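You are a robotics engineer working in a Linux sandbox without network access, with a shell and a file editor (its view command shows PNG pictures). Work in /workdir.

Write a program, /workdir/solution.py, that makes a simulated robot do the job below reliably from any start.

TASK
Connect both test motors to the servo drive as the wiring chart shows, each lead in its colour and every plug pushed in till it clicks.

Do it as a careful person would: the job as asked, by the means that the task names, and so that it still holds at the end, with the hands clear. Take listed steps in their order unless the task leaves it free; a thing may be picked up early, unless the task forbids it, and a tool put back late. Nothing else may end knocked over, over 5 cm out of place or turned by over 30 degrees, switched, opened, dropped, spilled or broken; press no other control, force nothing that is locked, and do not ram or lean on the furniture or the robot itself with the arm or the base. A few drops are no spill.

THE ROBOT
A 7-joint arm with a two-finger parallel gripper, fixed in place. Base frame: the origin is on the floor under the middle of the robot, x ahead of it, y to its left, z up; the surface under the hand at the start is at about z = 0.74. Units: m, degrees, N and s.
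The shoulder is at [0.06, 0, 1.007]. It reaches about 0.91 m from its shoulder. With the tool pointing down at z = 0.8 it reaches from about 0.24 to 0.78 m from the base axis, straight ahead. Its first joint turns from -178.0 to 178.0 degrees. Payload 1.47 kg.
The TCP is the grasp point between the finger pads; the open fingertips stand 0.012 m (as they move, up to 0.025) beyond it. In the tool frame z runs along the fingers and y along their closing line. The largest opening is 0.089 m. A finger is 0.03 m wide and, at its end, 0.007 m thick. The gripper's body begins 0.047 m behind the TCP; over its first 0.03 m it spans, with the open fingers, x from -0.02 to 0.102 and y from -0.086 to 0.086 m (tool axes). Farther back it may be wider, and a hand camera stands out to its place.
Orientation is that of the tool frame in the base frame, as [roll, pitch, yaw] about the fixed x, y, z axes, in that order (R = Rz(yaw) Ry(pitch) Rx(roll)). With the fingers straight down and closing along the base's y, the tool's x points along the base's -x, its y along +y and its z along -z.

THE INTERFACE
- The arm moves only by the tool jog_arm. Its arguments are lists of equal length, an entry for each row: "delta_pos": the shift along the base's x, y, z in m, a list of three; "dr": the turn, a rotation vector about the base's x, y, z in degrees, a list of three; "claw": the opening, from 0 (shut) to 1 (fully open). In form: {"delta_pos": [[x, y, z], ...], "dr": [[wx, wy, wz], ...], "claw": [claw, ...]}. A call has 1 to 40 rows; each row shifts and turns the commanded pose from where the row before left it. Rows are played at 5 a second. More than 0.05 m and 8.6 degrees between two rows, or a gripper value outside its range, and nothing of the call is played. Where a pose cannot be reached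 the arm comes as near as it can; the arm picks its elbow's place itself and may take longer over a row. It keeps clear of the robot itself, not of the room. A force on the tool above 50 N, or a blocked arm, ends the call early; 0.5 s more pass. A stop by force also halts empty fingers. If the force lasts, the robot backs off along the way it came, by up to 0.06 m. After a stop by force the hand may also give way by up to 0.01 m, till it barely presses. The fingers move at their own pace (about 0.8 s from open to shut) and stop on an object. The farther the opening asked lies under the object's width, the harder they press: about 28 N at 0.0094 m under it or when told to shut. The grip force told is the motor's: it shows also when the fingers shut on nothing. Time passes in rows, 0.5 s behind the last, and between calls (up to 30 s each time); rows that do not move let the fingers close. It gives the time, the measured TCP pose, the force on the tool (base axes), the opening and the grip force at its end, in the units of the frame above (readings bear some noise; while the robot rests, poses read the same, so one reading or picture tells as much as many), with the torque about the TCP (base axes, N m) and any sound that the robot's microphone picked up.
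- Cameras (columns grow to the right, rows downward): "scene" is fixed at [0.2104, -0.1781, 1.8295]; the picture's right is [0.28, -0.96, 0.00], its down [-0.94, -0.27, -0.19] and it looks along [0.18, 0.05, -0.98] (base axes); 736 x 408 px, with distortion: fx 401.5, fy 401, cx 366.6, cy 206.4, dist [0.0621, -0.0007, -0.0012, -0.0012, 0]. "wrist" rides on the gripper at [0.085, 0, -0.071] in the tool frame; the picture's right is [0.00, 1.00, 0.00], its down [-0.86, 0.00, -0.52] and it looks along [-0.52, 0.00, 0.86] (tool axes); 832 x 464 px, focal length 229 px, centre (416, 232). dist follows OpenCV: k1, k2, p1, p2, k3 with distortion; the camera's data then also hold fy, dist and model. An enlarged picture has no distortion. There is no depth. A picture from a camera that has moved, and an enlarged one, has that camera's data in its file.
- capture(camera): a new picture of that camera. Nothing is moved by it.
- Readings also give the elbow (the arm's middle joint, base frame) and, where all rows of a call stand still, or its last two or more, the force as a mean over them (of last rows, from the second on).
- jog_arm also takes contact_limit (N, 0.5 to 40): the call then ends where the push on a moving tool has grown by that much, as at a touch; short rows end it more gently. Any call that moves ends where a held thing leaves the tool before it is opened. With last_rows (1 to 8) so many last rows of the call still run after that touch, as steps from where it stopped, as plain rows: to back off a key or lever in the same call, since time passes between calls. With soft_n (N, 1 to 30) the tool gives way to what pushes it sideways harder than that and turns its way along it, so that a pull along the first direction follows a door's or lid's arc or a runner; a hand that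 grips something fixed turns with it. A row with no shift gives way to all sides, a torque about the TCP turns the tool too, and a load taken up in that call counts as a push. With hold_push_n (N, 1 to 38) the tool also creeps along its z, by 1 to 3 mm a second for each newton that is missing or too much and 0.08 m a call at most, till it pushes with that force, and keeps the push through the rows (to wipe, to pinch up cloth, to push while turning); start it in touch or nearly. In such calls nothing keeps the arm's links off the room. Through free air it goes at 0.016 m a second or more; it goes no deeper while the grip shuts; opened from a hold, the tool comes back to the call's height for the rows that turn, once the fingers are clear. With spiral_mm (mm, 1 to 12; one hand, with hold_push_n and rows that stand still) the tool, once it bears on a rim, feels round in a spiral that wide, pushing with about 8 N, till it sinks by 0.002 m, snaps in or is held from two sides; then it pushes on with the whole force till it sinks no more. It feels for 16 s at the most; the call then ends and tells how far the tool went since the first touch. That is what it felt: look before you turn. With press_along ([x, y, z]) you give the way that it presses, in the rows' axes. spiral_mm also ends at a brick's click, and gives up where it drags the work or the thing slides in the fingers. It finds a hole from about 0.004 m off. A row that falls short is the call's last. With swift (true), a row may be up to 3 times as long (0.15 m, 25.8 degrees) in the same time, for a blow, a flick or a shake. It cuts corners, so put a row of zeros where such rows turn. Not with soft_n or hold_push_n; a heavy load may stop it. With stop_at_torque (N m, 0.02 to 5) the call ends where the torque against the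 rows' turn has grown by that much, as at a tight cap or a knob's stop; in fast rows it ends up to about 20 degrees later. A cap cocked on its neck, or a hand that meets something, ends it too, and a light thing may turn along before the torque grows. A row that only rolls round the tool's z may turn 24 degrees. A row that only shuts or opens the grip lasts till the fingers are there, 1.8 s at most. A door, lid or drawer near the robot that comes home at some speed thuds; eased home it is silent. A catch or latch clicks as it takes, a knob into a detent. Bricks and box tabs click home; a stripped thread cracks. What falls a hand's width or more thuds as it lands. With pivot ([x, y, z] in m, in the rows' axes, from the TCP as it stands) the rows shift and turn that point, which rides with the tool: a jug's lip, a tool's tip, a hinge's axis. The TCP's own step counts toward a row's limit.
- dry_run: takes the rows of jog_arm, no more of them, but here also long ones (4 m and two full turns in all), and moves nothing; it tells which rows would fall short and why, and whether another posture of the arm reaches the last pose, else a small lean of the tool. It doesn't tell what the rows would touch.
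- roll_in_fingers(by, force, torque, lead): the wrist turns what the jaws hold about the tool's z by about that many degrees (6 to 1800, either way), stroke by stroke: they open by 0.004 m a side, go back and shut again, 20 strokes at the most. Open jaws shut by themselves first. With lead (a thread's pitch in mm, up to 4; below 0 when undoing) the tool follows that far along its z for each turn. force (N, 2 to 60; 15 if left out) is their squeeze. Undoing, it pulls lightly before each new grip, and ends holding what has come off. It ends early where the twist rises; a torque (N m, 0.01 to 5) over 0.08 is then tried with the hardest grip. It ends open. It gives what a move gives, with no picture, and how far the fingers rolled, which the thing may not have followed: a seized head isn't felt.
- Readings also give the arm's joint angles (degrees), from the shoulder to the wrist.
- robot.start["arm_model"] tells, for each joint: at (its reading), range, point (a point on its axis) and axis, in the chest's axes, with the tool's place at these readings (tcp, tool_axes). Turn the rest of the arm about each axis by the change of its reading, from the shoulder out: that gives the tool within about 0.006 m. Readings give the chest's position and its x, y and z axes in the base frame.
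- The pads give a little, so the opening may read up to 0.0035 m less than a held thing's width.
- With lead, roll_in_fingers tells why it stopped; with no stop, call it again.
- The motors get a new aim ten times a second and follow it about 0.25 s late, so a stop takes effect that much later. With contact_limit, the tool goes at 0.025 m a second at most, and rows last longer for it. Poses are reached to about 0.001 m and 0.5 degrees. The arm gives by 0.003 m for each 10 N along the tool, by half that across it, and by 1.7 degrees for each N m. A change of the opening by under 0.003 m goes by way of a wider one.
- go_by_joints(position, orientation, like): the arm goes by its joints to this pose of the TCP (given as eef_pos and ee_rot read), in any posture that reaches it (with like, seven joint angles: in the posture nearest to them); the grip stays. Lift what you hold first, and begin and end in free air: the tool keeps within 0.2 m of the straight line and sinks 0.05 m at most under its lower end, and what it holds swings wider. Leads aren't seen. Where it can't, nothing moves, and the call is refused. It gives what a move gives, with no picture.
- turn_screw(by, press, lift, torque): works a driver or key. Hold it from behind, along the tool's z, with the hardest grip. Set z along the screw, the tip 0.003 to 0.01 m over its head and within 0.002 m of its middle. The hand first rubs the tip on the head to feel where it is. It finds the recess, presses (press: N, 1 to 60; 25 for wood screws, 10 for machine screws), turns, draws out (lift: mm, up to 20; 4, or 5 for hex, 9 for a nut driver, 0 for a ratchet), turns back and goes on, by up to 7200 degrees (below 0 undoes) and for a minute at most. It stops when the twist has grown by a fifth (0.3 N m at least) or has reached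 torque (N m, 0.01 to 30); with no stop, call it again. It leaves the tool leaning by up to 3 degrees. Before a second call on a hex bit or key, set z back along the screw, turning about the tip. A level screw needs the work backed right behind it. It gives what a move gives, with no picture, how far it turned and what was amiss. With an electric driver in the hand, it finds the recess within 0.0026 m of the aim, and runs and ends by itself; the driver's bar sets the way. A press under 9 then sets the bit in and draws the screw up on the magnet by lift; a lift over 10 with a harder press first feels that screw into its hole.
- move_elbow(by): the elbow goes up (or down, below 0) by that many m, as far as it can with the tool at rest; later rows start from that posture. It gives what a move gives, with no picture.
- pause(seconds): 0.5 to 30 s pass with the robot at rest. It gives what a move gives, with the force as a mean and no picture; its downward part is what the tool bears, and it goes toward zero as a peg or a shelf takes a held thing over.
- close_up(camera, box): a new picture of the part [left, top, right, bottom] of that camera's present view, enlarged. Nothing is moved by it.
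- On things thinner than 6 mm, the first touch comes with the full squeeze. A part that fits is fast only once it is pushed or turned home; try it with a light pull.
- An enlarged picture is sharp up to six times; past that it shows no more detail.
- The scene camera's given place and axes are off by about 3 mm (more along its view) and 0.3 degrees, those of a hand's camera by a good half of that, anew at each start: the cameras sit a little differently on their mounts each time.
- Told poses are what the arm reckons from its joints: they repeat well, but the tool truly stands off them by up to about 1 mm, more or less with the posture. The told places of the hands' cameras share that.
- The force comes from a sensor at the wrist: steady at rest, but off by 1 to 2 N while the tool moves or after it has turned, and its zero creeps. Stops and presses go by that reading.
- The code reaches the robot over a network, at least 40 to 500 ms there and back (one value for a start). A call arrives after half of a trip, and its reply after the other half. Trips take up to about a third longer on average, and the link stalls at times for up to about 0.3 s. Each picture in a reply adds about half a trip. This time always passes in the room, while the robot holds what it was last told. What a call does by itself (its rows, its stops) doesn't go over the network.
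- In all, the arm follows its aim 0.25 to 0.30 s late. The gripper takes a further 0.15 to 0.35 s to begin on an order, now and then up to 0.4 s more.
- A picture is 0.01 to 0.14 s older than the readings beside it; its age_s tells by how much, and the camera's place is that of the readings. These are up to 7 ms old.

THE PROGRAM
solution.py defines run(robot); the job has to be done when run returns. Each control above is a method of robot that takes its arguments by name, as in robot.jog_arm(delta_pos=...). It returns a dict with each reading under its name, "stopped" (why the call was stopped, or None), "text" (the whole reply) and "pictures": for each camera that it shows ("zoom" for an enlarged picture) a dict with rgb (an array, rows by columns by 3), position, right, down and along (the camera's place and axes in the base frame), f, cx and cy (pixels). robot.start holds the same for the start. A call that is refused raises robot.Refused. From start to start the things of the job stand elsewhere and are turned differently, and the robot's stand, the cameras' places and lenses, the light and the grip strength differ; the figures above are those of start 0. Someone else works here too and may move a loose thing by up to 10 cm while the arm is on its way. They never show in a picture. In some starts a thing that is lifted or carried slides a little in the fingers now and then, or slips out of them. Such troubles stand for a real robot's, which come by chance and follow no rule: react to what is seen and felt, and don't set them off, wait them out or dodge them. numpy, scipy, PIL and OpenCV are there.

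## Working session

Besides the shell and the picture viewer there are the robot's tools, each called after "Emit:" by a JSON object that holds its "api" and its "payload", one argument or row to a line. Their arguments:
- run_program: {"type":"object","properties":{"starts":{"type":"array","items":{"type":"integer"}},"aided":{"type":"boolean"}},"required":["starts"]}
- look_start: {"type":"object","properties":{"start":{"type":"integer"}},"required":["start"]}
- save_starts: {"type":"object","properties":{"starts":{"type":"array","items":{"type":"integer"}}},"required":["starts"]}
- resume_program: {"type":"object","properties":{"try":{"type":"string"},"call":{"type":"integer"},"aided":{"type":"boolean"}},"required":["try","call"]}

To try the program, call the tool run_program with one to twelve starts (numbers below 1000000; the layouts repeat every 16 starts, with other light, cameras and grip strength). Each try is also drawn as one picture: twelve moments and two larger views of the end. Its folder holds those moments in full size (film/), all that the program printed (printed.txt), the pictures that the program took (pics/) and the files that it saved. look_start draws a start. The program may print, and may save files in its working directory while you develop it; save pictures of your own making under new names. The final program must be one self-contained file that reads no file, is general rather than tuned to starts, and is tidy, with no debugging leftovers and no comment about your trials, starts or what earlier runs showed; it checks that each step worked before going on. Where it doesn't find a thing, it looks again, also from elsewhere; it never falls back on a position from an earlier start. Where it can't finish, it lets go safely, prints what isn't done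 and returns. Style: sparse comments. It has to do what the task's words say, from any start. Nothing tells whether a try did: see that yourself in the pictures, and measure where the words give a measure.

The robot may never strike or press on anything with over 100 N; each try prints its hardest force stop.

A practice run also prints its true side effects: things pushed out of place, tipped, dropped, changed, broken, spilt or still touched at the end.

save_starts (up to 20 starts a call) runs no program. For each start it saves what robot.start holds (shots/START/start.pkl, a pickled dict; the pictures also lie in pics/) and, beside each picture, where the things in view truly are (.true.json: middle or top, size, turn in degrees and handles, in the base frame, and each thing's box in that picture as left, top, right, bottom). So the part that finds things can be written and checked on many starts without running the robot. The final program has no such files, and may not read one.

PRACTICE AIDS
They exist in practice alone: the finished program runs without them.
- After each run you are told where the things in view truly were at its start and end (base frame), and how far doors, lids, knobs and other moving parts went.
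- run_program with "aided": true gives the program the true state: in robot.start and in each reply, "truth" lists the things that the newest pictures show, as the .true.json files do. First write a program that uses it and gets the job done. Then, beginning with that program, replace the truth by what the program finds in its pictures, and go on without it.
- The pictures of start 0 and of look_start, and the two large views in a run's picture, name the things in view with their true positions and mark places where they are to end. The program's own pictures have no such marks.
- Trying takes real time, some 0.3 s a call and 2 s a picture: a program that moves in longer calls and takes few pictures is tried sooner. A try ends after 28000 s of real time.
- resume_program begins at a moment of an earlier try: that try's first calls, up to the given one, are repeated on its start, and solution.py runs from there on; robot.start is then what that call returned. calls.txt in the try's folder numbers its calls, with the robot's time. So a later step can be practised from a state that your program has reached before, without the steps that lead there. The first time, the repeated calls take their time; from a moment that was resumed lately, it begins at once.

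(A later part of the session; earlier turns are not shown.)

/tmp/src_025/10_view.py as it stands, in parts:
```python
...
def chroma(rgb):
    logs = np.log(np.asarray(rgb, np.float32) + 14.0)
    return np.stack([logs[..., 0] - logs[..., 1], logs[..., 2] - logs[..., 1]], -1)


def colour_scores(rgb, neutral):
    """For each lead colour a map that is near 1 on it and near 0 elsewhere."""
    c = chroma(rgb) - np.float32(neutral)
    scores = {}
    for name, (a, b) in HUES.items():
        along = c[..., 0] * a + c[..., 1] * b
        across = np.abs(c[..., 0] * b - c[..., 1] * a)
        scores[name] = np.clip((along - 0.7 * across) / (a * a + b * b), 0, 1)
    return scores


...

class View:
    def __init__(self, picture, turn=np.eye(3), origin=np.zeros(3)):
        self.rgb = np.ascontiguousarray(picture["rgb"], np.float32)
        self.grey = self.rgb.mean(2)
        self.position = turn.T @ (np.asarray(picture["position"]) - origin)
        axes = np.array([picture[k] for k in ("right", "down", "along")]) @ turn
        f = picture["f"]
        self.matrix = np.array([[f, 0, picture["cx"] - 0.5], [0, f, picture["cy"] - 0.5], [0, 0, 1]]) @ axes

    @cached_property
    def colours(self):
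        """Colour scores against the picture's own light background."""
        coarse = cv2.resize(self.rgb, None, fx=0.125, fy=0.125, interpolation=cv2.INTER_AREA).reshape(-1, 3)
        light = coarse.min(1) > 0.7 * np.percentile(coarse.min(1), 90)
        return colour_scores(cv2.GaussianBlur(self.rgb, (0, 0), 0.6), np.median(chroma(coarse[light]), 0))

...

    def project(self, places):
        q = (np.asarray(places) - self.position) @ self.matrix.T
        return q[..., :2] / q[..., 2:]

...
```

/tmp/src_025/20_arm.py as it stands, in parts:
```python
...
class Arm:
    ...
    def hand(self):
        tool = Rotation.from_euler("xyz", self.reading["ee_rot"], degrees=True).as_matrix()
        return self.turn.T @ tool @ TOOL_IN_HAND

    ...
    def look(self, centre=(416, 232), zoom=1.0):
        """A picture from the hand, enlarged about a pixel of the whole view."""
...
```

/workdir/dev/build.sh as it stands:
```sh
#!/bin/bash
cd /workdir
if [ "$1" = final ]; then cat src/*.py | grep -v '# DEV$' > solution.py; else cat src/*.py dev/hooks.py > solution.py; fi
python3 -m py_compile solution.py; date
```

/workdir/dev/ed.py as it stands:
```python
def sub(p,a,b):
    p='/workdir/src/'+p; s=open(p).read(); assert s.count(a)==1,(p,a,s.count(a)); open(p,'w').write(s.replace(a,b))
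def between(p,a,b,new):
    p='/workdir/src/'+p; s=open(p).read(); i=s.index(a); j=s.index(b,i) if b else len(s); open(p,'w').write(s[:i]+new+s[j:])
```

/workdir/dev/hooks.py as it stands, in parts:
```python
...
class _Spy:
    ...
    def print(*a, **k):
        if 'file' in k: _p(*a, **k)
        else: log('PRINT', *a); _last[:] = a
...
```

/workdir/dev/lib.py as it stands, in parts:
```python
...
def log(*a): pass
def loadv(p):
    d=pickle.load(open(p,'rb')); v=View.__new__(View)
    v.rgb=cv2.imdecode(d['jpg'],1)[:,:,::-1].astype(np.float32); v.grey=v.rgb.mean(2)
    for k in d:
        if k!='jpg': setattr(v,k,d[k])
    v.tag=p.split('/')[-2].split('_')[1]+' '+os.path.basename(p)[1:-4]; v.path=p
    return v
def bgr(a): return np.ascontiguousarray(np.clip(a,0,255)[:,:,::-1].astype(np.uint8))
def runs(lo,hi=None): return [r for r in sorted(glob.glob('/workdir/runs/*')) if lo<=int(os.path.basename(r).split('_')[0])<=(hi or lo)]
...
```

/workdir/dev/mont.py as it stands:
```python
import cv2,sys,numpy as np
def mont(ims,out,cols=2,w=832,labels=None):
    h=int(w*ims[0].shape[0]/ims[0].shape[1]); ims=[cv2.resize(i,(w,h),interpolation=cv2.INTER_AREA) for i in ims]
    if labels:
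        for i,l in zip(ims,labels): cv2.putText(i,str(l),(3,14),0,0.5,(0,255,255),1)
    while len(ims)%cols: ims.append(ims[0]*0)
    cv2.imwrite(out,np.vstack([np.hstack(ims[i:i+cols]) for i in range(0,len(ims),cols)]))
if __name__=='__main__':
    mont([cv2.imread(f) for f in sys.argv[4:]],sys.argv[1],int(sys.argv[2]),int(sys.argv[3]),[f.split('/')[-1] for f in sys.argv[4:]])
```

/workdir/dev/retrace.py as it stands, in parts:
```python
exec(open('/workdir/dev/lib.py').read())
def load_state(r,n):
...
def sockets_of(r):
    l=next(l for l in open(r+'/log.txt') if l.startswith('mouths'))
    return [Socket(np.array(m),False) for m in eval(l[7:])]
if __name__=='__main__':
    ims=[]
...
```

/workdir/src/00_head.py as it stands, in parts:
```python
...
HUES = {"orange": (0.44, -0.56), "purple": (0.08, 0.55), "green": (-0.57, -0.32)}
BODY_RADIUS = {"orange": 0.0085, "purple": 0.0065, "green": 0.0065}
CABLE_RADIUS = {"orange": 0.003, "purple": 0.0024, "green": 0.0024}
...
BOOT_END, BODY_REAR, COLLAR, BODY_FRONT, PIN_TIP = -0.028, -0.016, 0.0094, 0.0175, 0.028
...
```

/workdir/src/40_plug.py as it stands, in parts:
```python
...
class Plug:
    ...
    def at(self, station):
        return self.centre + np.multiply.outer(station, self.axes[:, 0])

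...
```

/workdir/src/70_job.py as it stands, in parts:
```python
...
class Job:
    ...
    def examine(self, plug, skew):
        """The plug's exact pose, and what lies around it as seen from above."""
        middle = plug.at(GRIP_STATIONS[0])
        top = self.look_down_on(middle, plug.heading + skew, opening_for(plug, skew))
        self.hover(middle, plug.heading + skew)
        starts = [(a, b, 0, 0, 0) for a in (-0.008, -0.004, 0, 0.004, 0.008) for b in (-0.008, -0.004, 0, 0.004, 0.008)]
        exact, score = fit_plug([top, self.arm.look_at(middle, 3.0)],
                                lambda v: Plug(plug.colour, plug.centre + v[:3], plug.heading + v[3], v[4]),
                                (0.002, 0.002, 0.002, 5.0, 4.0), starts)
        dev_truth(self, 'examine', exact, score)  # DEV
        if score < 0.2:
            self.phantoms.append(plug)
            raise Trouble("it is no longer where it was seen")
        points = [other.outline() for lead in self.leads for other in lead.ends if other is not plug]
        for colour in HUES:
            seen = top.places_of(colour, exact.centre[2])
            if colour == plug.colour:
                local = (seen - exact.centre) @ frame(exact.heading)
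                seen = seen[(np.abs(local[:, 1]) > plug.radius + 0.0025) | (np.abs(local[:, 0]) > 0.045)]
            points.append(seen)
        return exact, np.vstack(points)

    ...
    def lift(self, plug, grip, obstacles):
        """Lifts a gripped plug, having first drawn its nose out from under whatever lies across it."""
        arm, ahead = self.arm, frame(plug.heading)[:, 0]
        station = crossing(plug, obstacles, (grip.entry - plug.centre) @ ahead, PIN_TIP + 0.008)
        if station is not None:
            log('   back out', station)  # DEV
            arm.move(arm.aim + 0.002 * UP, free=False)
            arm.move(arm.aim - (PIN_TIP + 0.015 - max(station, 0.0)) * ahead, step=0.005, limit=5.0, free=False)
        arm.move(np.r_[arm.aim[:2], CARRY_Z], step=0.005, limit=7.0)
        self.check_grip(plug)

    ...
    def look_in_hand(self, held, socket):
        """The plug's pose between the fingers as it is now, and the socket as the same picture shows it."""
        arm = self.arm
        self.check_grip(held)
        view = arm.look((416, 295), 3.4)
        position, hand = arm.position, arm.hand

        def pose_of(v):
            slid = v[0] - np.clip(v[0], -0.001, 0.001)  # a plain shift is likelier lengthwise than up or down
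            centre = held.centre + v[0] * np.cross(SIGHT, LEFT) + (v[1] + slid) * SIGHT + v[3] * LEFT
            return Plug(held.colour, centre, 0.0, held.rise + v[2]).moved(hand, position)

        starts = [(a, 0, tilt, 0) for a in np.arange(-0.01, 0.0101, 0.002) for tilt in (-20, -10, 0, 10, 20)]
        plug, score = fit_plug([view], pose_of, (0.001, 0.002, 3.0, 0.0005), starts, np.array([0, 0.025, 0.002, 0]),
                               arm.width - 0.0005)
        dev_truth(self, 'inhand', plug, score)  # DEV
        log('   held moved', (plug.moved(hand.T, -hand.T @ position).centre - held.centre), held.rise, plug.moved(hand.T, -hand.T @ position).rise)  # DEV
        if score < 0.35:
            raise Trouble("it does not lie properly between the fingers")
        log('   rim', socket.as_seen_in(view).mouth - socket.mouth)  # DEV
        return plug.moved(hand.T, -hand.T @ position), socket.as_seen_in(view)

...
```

View /workdir/v/a.png

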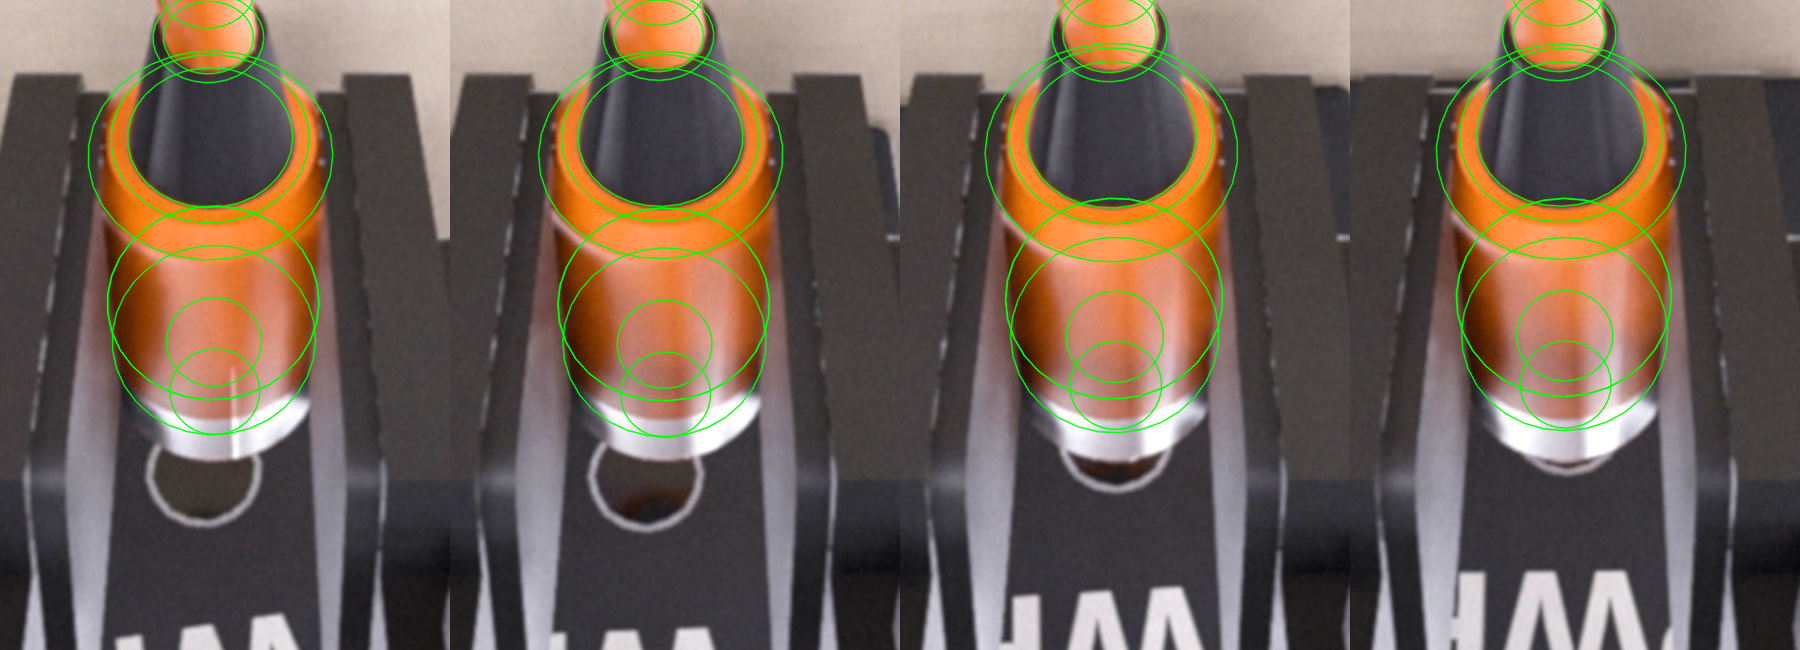

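```bash
cd /workdir && cat > dev/inhand.py <<'E'
exec(open('/workdir/dev/lib.py').read())
from multiprocessing import Pool
from types import SimpleNamespace as NS
def cases(r):
    out=[];n=0;tags=[]
    L=open(r+'/log.txt').read().split('\n')
    for i,l in enumerate(L):
        if l.startswith('WORK'): w=l[5:l.index(' [')]; n=0; tags=[]
        if l.startswith(('   slide','   back out')): tags.append(l.split()[0])
        if l.startswith('   inhand'):
            n+=1
            if n==1: out.append((r+'/v'+L[i-1].split()[-1]+'.pkl',w,l,L[i+1],tags[:]))
    return out
def one(c):
    f,w,l,m,tags=c; v=loadv(f)
    centre=v.hand.T@(np.array(eval(l[10:l.index(']')+1]))-v.tcp)-np.array(eval(m[14:m.index(']')+1])); rise=float(m[m.index(']')+1:].split()[0])
    held=Plug(w.split()[0],centre,0.0,rise); got={}
    globals()['dev_truth']=lambda j,t,p,s: got.update(s=s,p=p)
    job=Job.__new__(Job); job.arm=NS(width=v.width,position=v.tcp,hand=v.hand,look=lambda *a:v)
    try: new,_=job.look_in_hand(held,NS(mouth=0,as_seen_in=lambda v:NS(mouth=0)))
    except Trouble: new=held
    d=(new.at(PIN_TIP)-held.at(PIN_TIP))@held.axes*1000
    return v.tag,w,round(rise),round(new.rise-rise,1),round(d[2],1),round(got['s'],2),tags
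if __name__=='__main__':
    C=[c for r in runs(22,40) if os.path.exists(r+'/log.txt') for c in cases(r) if c[1].startswith(sys.argv[2])]
    with Pool(4) as P: R=P.map(one,C)
    pickle.dump(R,open(sys.argv[1],'wb'))
    for name,S in (('pitched',[x for x in R if x[2]<-8]),('level',[x for x in R if x[2]>=-8])):
        if S: A=np.array([x[3:6] for x in S]); print(name,len(S),'mean',A.mean(0),'sd',A.std(0),'min',A.min(0),'max',A.max(0))
    for x in R:
        if abs(x[4])>1.2 or x[5]<0.7: print(*x)
E
nproc; time python3 dev/inhand.py /tmp/ih0.pkl orange
```

```text
2
pitched 10 mean [-1.78  -0.61   0.525] sd [1.1205 1.176  0.0607] min [-3.4  -1.6   0.41] max [0.9  2.5  0.63]
level 97 mean [0.6113 0.4959 0.8546] sd [0.6901 0.4393 0.0361] min [-0.7  -0.5   0.67] max [3.9 2.3 0.9]
start84 0384_look_in_hand orange left PWR -16 -0.8 0.1 0.54 []
start95 0340_look_in_hand orange X2 -5 2.7 1.6 0.81 ['slide']
start117 0334_look_in_hand orange X2 0 -0.3 -0.3 0.69 []
start117 0355_look_in_hand orange left PWR -1 1.1 1.3 0.86 []
start132 0348_look_in_hand orange left PWR -16 -1.9 0.0 0.63 []
start143 0296_look_in_hand orange left PWR -2 1.0 1.3 0.87 []
start129 0378_look_in_hand orange X2 -1 3.9 2.3 0.9 []
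start129 0399_look_in_hand orange left PWR -2 0.1 0.5 0.67 []
start148 0329_look_in_hand orange left PWR -16 -2.6 -1.0 0.55 []
start148 0356_look_in_hand orange left PWR -21 -1.4 -0.8 0.52 []
start148 0383_look_in_hand orange left PWR -22 -2.0 -1.2 0.51 []
start148 0446_look_in_hand orange left PWR -20 -2.5 -1.5 0.49 []
start148 0473_look_in_hand orange left PWR -21 -2.4 -1.4 0.47 []
start148 0500_look_in_hand orange left PWR -21 -1.7 -1.2 0.52 []
start148 0709_look_in_hand orange left PWR -23 0.9 2.5 0.41 ['slide', 'back']
start148 0127_look_in_hand orange left PWR -15 -3.4 -1.6 0.61 []
real	0m9.961s
user	0m18.518s
sys	0m0.934s
```

```bash
cd /workdir && cat > /tmp/e.py <<'E'
exec(open('/workdir/dev/ed.py').read())
sub('00_head.py','BODY_RADIUS = {','GLARING_HUES = {**HUES, "orange": (0.42, -0.26)}  # seen at a grazing angle, orange looks pink\nBODY_RADIUS = {')
sub('10_view.py','def colour_scores(rgb, neutral):','def colour_scores(rgb, neutral, hues=HUES):')
sub('10_view.py','in HUES.items():','in hues.items():')
sub('10_view.py','''        self.grey = self.rgb.mean(2)
''','''        self.grey = self.rgb.mean(2)
''')
sub('10_view.py','''class View:
''','''class View:
    hues = HUES

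''')
sub('10_view.py','np.median(chroma(coarse[light]), 0))','np.median(chroma(coarse[light]), 0), self.hues)')
sub('70_job.py','''        view = arm.look((416, 295), 3.4)
''','''        view = arm.look((416, 295), 3.4)
        if held.rise < -THR:
            view.hues = GLARING_HUES
''')
E
python3 /tmp/e.py; cp src/70_job.py /tmp/70.py; sed -i 's/-THR/99/' src/70_job.py; python3 dev/inhand.py /tmp/ih1.pkl orange; sed -i 's/"orange": (0.42, -0.26)/"orange": (0.45, -0.35)/' src/00_head.py;  python3 dev/inhand.py /tmp/ih1.pkl orange;  python3 dev/inhand.py /tmp/ih1.pkl purple;  python3 dev/inhand.py /tmp/ih1.pkl green
```

```text
pitched 10 mean [-0.19   0.54   0.699] sd [0.8384 1.0032 0.0568] min [-2.1 -1.1  0.6] max [1.1  2.7  0.78]
level 97 mean [1.1526 0.8124 0.887 ] sd [0.7193 0.4516 0.0139] min [ 0.   -0.2   0.81] max [4.3  2.5  0.93]
start66 0288_look_in_hand orange X2 -2 1.9 1.3 0.89 []
start79 0354_look_in_hand orange left PWR -1 1.4 1.3 0.89 []
start95 0340_look_in_hand orange X2 -5 3.2 1.9 0.87 ['slide']
start114 0116_look_in_hand orange X2 -2 1.7 1.6 0.88 ['slide', 'back']
start115 0300_look_in_hand orange left PWR -1 2.1 1.4 0.9 []
start117 0355_look_in_hand orange left PWR -1 1.4 1.5 0.89 []
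start132 0219_look_in_hand orange X2 -2 1.2 1.3 0.88 []
start137 0388_look_in_hand orange X2 -3 2.3 1.4 0.88 []
start143 0296_look_in_hand orange left PWR -2 1.6 1.6 0.89 []
start143 0401_look_in_hand orange X2 -4 1.2 1.3 0.88 []
start117 0183_look_in_hand orange X2 -2 2.2 1.5 0.89 []
start117 0204_look_in_hand orange left PWR -1 1.5 1.4 0.88 []
start117 0291_look_in_hand orange X4 -1 2.7 1.5 0.89 []
start129 0378_look_in_hand orange X2 -1 4.3 2.5 0.93 []
start148 0066_look_in_hand orange X4 -1 1.5 1.4 0.89 []
start148 0356_look_in_hand orange left PWR -21 0.0 0.2 0.68 []
start148 0383_look_in_hand orange left PWR -22 -0.8 -0.3 0.68 []
start148 0446_look_in_hand orange left PWR -20 -0.5 -0.0 0.66 []
start148 0473_look_in_hand orange left PWR -21 -2.1 -1.1 0.65 []
start148 0500_look_in_hand orange left PWR -21 -0.1 -0.1 0.67 []
start148 0709_look_in_hand orange left PWR -23 1.1 2.7 0.6 ['slide', 'back']
start156 0110_look_in_hand orange X4 -2 2.3 1.4 0.89 []
pitched 10 mean [-0.84   0.08   0.654] sd [1.2932 1.2758 0.0604] min [-3.   -1.5   0.54] max [1.1  2.7  0.75]
level 97 mean [0.9804 0.7041 0.881 ] sd [0.7085 0.4486 0.0202] min [-0.2  -0.4   0.77] max [4.1  2.4  0.92]
start84 0384_look_in_hand orange left PWR -16 0.2 0.9 0.69 []
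start95 0340_look_in_hand orange X2 -5 2.9 1.7 0.85 ['slide']
start114 0116_look_in_hand orange X2 -2 1.4 1.4 0.88 ['slide', 'back']
start115 0300_look_in_hand orange left PWR -1 1.9 1.3 0.9 []
start117 0355_look_in_hand orange left PWR -1 1.5 1.5 0.88 []
start143 0296_look_in_hand orange left PWR -2 1.4 1.5 0.89 []
start117 0183_look_in_hand orange X2 -2 2.0 1.4 0.88 []
start117 0291_look_in_hand orange X4 -1 2.7 1.5 0.88 []
start129 0378_look_in_hand orange X2 -1 4.1 2.4 0.92 []
start148 0066_look_in_hand orange X4 -1 1.2 1.3 0.89 []
start148 0356_look_in_hand orange left PWR -21 -0.3 -0.0 0.64 []
start148 0383_look_in_hand orange left PWR -22 -1.5 -0.8 0.64 []
start148 0446_look_in_hand orange left PWR -20 -2.4 -1.5 0.62 []
start148 0473_look_in_hand orange left PWR -21 -2.3 -1.3 0.6 []
start148 0500_look_in_hand orange left PWR -21 -0.3 -0.1 0.63 []
start148 0709_look_in_hand orange left PWR -23 1.1 2.7 0.54 ['slide', 'back']
start156 0110_look_in_hand orange X4 -2 2.1 1.3 0.89 []
pitched 2 mean [7.35 4.6  0.89] sd [7.35 4.7  0.05] min [ 0.   -0.1   0.84] max [14.7   9.3   0.94]
level 100 mean [-0.18    0.023   0.8319] sd [1.2406 0.7558 0.0237] min [-4.1  -2.    0.78] max [5.4  3.5  0.88]
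start66 0239_look_in_hand purple X6 -3 -3.6 -1.8 0.82 ['slide']
start66 0261_look_in_hand purple right BRK 0 4.8 3.3 0.85 []
start71 0079_look_in_hand purple X6 1 1.6 1.5 0.88 ['slide', 'back']
start73 0045_look_in_hand purple X6 0 3.2 2.1 0.87 []
start114 0243_look_in_hand purple X6 -4 5.4 3.5 0.85 ['slide', 'back']
start130 0430_look_in_hand purple right BRK -15 14.7 9.3 0.94 ['slide', 'back']
start114 0297_look_in_hand purple X6 -3 -4.1 -2.0 0.8 ['slide']
pitched 3 mean [1.     0.6667 0.8633] sd [0.1633 0.33   0.0094] min [0.8  0.2  0.85] max [1.2  0.9  0.87]
level 102 mean [0.2559 0.3225 0.8611] sd [1.5143 0.9403 0.0617] min [-5.4  -3.3   0.49] max [9.9  6.1  0.91]
start65 0204_look_in_hand green X5 0 9.9 6.1 0.69 ['back']
start71 0335_look_in_hand green X5 -2 2.7 2.1 0.91 ['slide', 'back']
start73 0183_look_in_hand green X5 1 -5.0 -3.1 0.8 ['slide']
start114 0285_look_in_hand green right ENC -4 2.0 1.4 0.87 []
start143 0181_look_in_hand green X5 -2 3.8 2.6 0.91 []
start143 0223_look_in_hand green left ENC -2 2.8 2.1 0.89 []
start129 0167_look_in_hand green left ENC -1 -0.2 0.4 0.64 []
start148 0198_look_in_hand green left ENC 1 -5.4 -3.3 0.56 []
start158 0157_look_in_hand green X5 0 -2.6 -0.0 0.49 ['slide']
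```

```bash
cd /workdir && cat > /tmp/m.py <<'E'
exec(open('/workdir/dev/lib.py').read())
ims=[]
for f,c in (('025_start148/v0198','green'),('025_start129/v0167','green'),('025_start156/v0305','purple'),('025_start148/v0446','orange'),('025_start129/v0399','orange'),('025_start148/v0223','orange')):
    g=glob.glob('/workdir/runs/'+f+'*.pkl') or [sorted(glob.glob('/workdir/runs/'+f[:12]+'/*in_hand.pkl'))[-1]]
    v=loadv(g[0]); t=v.colours[c]
    ims.append(np.vstack([bgr(v.rgb*1.3)[30:380,270:570],cv2.applyColorMap(np.uint8(np.clip(t*2,0,1)*255),cv2.COLORMAP_JET)[30:380,270:570]]))
cv2.imwrite('/workdir/v/a.png',np.hstack(ims))
E
python3 /tmp/m.py
```

```text
(no output)
```

View /workdir/v/a.png

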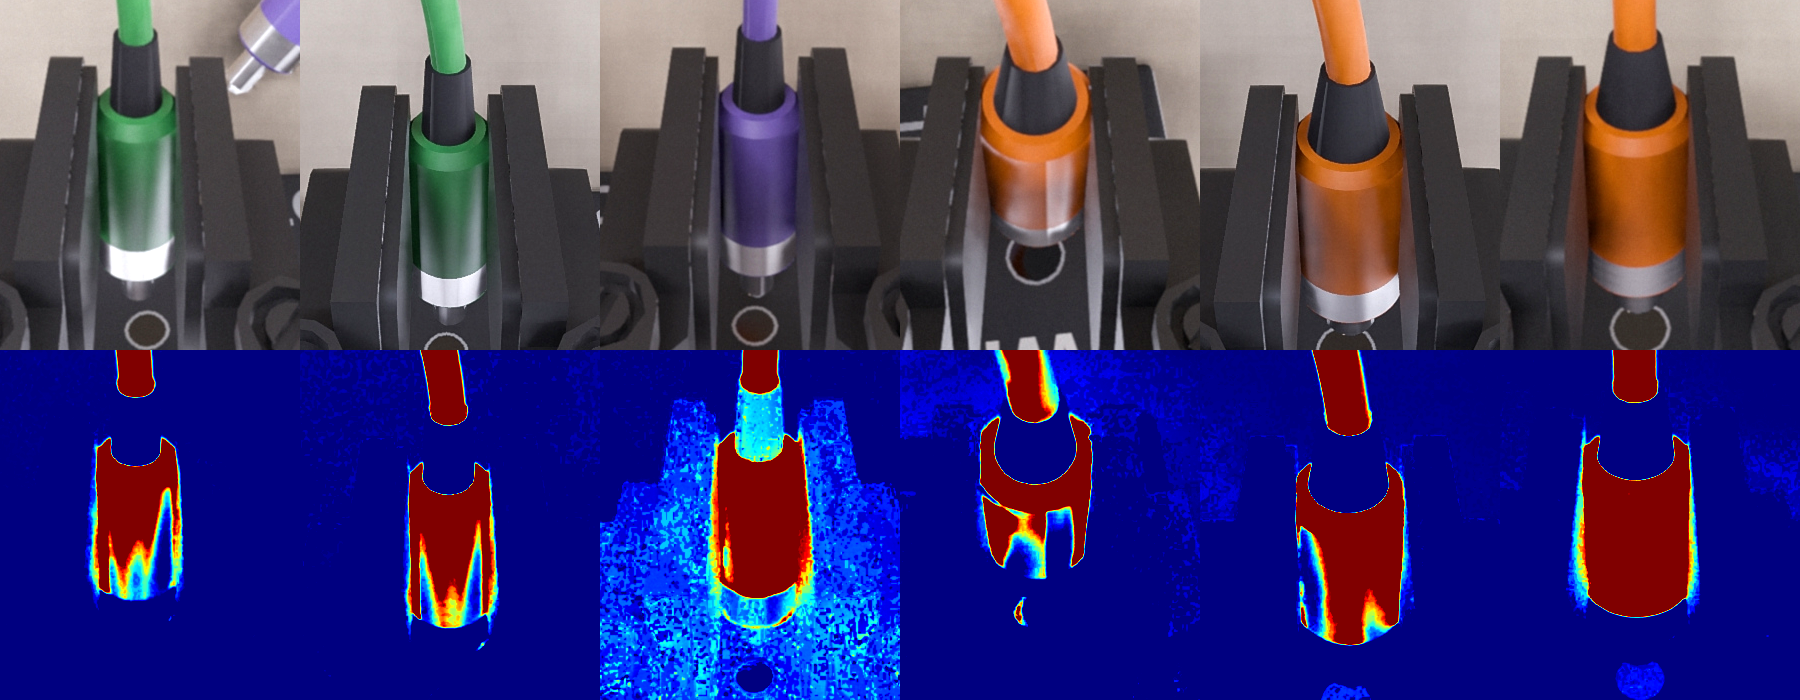

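```bash
cd /workdir && cp /tmp/src_025/10_view.py src/10_view.py && sed -i '/^GLARING_HUES/d' src/00_head.py && cat > /tmp/e.py <<'E'
exec(open('/workdir/dev/ed.py').read())
sub('70_job.py','''        if held.rise < 99:
            view.hues = GLARING_HUES
''','''        view.bridge_glare(held.colour)
''')
sub('10_view.py','''    def project(self, places):''','''    def bridge_glare(self, colour):
        """Counts light streaks that have the colour to their left and right as being of it."""
        bridged = cv2.morphologyEx(self.colours[colour], cv2.MORPH_CLOSE, np.ones((1, 101), np.uint8))
        self.colours[colour] = np.maximum(self.colours[colour], (bridged - 0.15) * (1 - self.dark))

    def project(self, places):''')
E
python3 /tmp/e.py; for c in orange purple green; do python3 dev/inhand.py /tmp/ih1.pkl $c; done
```

```text
pitched 10 mean [-1.23  -0.18   0.746] sd [0.717  0.8931 0.0452] min [-2.6  -1.    0.62] max [0.1  2.   0.79]
level 97 mean [0.6814 0.5289 0.8621] sd [0.6825 0.4362 0.0277] min [-0.5  -0.4   0.69] max [3.9  2.3  0.91]
start95 0340_look_in_hand orange X2 -5 2.7 1.6 0.82 ['slide']
start114 0116_look_in_hand orange X2 -2 1.0 1.3 0.86 ['slide', 'back']
start117 0355_look_in_hand orange left PWR -1 1.1 1.3 0.86 []
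start143 0296_look_in_hand orange left PWR -2 1.0 1.3 0.87 []
start129 0378_look_in_hand orange X2 -1 3.9 2.3 0.91 []
start129 0399_look_in_hand orange left PWR -2 0.0 0.4 0.69 []
start148 0709_look_in_hand orange left PWR -23 0.1 2.0 0.62 ['slide', 'back']
pitched 2 mean [7.45 4.6  0.89] sd [7.35 4.7  0.05] min [ 0.1  -0.1   0.84] max [14.8   9.3   0.94]
level 100 mean [0.046  0.137  0.8339] sd [1.2161 0.7385 0.0228] min [-4.   -1.9   0.78] max [5.7  3.7  0.88]
start66 0239_look_in_hand purple X6 -3 -3.3 -1.6 0.82 ['slide']
start66 0261_look_in_hand purple right BRK 0 5.1 3.4 0.85 []
start71 0079_look_in_hand purple X6 1 1.6 1.6 0.88 ['slide', 'back']
start73 0045_look_in_hand purple X6 0 3.4 2.2 0.87 []
start114 0243_look_in_hand purple X6 -4 5.7 3.7 0.85 ['slide', 'back']
start130 0430_look_in_hand purple right BRK -15 14.8 9.3 0.94 ['slide', 'back']
start114 0297_look_in_hand purple X6 -3 -4.0 -1.9 0.8 ['slide']
pitched 3 mean [1.0667 0.7    0.8733] sd [0.17   0.3559 0.0125] min [0.9  0.2  0.86] max [1.3  1.   0.89]
level 102 mean [0.3647 0.3637 0.8647] sd [1.5201 0.9369 0.0532] min [-5.   -3.1   0.51] max [10.2   6.2   0.91]
start65 0204_look_in_hand green X5 0 10.2 6.2 0.69 ['back']
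start71 0335_look_in_hand green X5 -2 2.6 2.0 0.91 ['slide', 'back']
start73 0183_look_in_hand green X5 1 -5.0 -3.1 0.8 ['slide']
start114 0285_look_in_hand green right ENC -4 2.2 1.5 0.87 []
start117 0066_look_in_hand green X5 -3 2.3 1.3 0.88 []
start143 0181_look_in_hand green X5 -2 4.0 2.7 0.91 []
start143 0223_look_in_hand green left ENC -2 3.0 2.2 0.89 []
start148 0198_look_in_hand green left ENC 1 -4.6 -2.8 0.65 []
start158 0157_look_in_hand green X5 0 -2.5 -0.0 0.51 ['slide']
```

```bash
cd /workdir && sed -i 's/(bridged - 0.15) \* (1 - self.dark)/bridged * (1 - self.dark)/' src/10_view.py; for c in orange purple green; do python3 dev/inhand.py /tmp/ih1.pkl $c | grep -v "slide\|back"; done
```

```text
pitched 10 mean [-1.06  -0.04   0.756] sd [0.7877 0.9362 0.0452] min [-2.3  -0.8   0.63] max [0.7 2.4 0.8]
level 97 mean [0.6969 0.5309 0.862 ] sd [0.6933 0.4373 0.0254] min [-0.6  -0.4   0.71] max [4.   2.3  0.91]
start117 0355_look_in_hand orange left PWR -1 1.2 1.3 0.86 []
start143 0296_look_in_hand orange left PWR -2 1.1 1.3 0.87 []
start129 0378_look_in_hand orange X2 -1 4.0 2.3 0.91 []
pitched 2 mean [9.6  5.9  0.89] sd [9.   5.6  0.05] min [0.6  0.3  0.84] max [18.6  11.5   0.94]
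level 100 mean [1.117  0.772  0.8361] sd [2.8194 1.5516 0.0228] min [-4.1  -2.    0.78] max [24.3  13.1   0.88]
start66 0261_look_in_hand purple right BRK 0 8.5 5.1 0.85 []
start73 0045_look_in_hand purple X6 0 3.6 2.4 0.87 []
start84 0299_look_in_hand purple left BRK -7 1.7 1.5 0.85 []
start137 0058_look_in_hand purple X6 1 2.5 1.6 0.84 []
start117 0246_look_in_hand purple X1 0 2.9 1.9 0.83 []
start129 0125_look_in_hand purple left BRK 1 6.8 4.1 0.83 []
start129 0146_look_in_hand purple X1 2 1.4 1.4 0.85 []
start150 0189_look_in_hand purple X1 0 2.9 1.5 0.85 []
start156 0291_look_in_hand purple X1 1 3.1 1.9 0.8 []
pitched 3 mean [1.1    0.7    0.8733] sd [0.216  0.2944 0.0125] min [0.9  0.3  0.86] max [1.4  1.   0.89]
level 102 mean [0.401  0.3931 0.8658] sd [1.3547 0.8464 0.0498] min [-5.   -3.1   0.51] max [8.5  5.4  0.91]
start114 0285_look_in_hand green right ENC -4 2.1 1.4 0.88 []
start117 0066_look_in_hand green X5 -3 2.2 1.3 0.88 []
start143 0181_look_in_hand green X5 -2 4.0 2.7 0.91 []
start143 0223_look_in_hand green left ENC -2 2.9 2.2 0.89 []
```

```bash
cd /workdir && cat > /tmp/e.py <<'E'
exec(open('/workdir/dev/ed.py').read())
between('10_view.py','        bridged = cv2.morph','    def project(','''        tint = self.colours[colour]
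        on_grey = np.average(tint, weights=self.dark + 1e-6)
        bridged = cv2.morphologyEx(tint, cv2.MORPH_CLOSE, np.ones((1, 101), np.uint8)) - 3 * on_grey
        self.colours[colour] = np.maximum(tint, bridged * (1 - self.dark))

''')
E
python3 /tmp/e.py; for c in orange purple green; do python3 dev/inhand.py /tmp/ih1.pkl $c | grep -v "slide\|back"; done
```

```text
pitched 10 mean [-1.1   -0.09   0.756] sd [0.7746 0.9513 0.0452] min [-2.3  -0.9   0.63] max [0.7 2.4 0.8]
level 97 mean [0.6918 0.5278 0.8618] sd [0.6946 0.4357 0.0256] min [-0.5  -0.4   0.71] max [4.   2.3  0.91]
start117 0355_look_in_hand orange left PWR -1 1.1 1.3 0.86 []
start143 0296_look_in_hand orange left PWR -2 1.1 1.3 0.87 []
start129 0378_look_in_hand orange X2 -1 4.0 2.3 0.91 []
pitched 2 mean [7.45 4.6  0.89] sd [7.35 4.7  0.05] min [ 0.1  -0.1   0.84] max [14.8   9.3   0.94]
level 100 mean [-0.077   0.072   0.8332] sd [1.2475 0.7587 0.023 ] min [-4.1  -2.    0.78] max [5.5  3.6  0.88]
start66 0261_look_in_hand purple right BRK 0 5.1 3.4 0.85 []
start73 0045_look_in_hand purple X6 0 3.2 2.2 0.87 []
pitched 3 mean [1.0667 0.6667 0.8733] sd [0.17   0.3399 0.0125] min [0.9  0.2  0.86] max [1.3  1.   0.89]
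level 102 mean [0.4078 0.3922 0.8658] sd [1.4656 0.9018 0.0498] min [-5.   -3.1   0.51] max [10.3   6.3   0.91]
start114 0285_look_in_hand green right ENC -4 2.1 1.5 0.88 []
start117 0066_look_in_hand green X5 -3 2.2 1.3 0.88 []
start143 0181_look_in_hand green X5 -2 4.0 2.7 0.91 []
start143 0223_look_in_hand green left ENC -2 2.9 2.2 0.89 []
```

```bash
cd /workdir && bash dev/build.sh
```

```text
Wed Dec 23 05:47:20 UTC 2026
```

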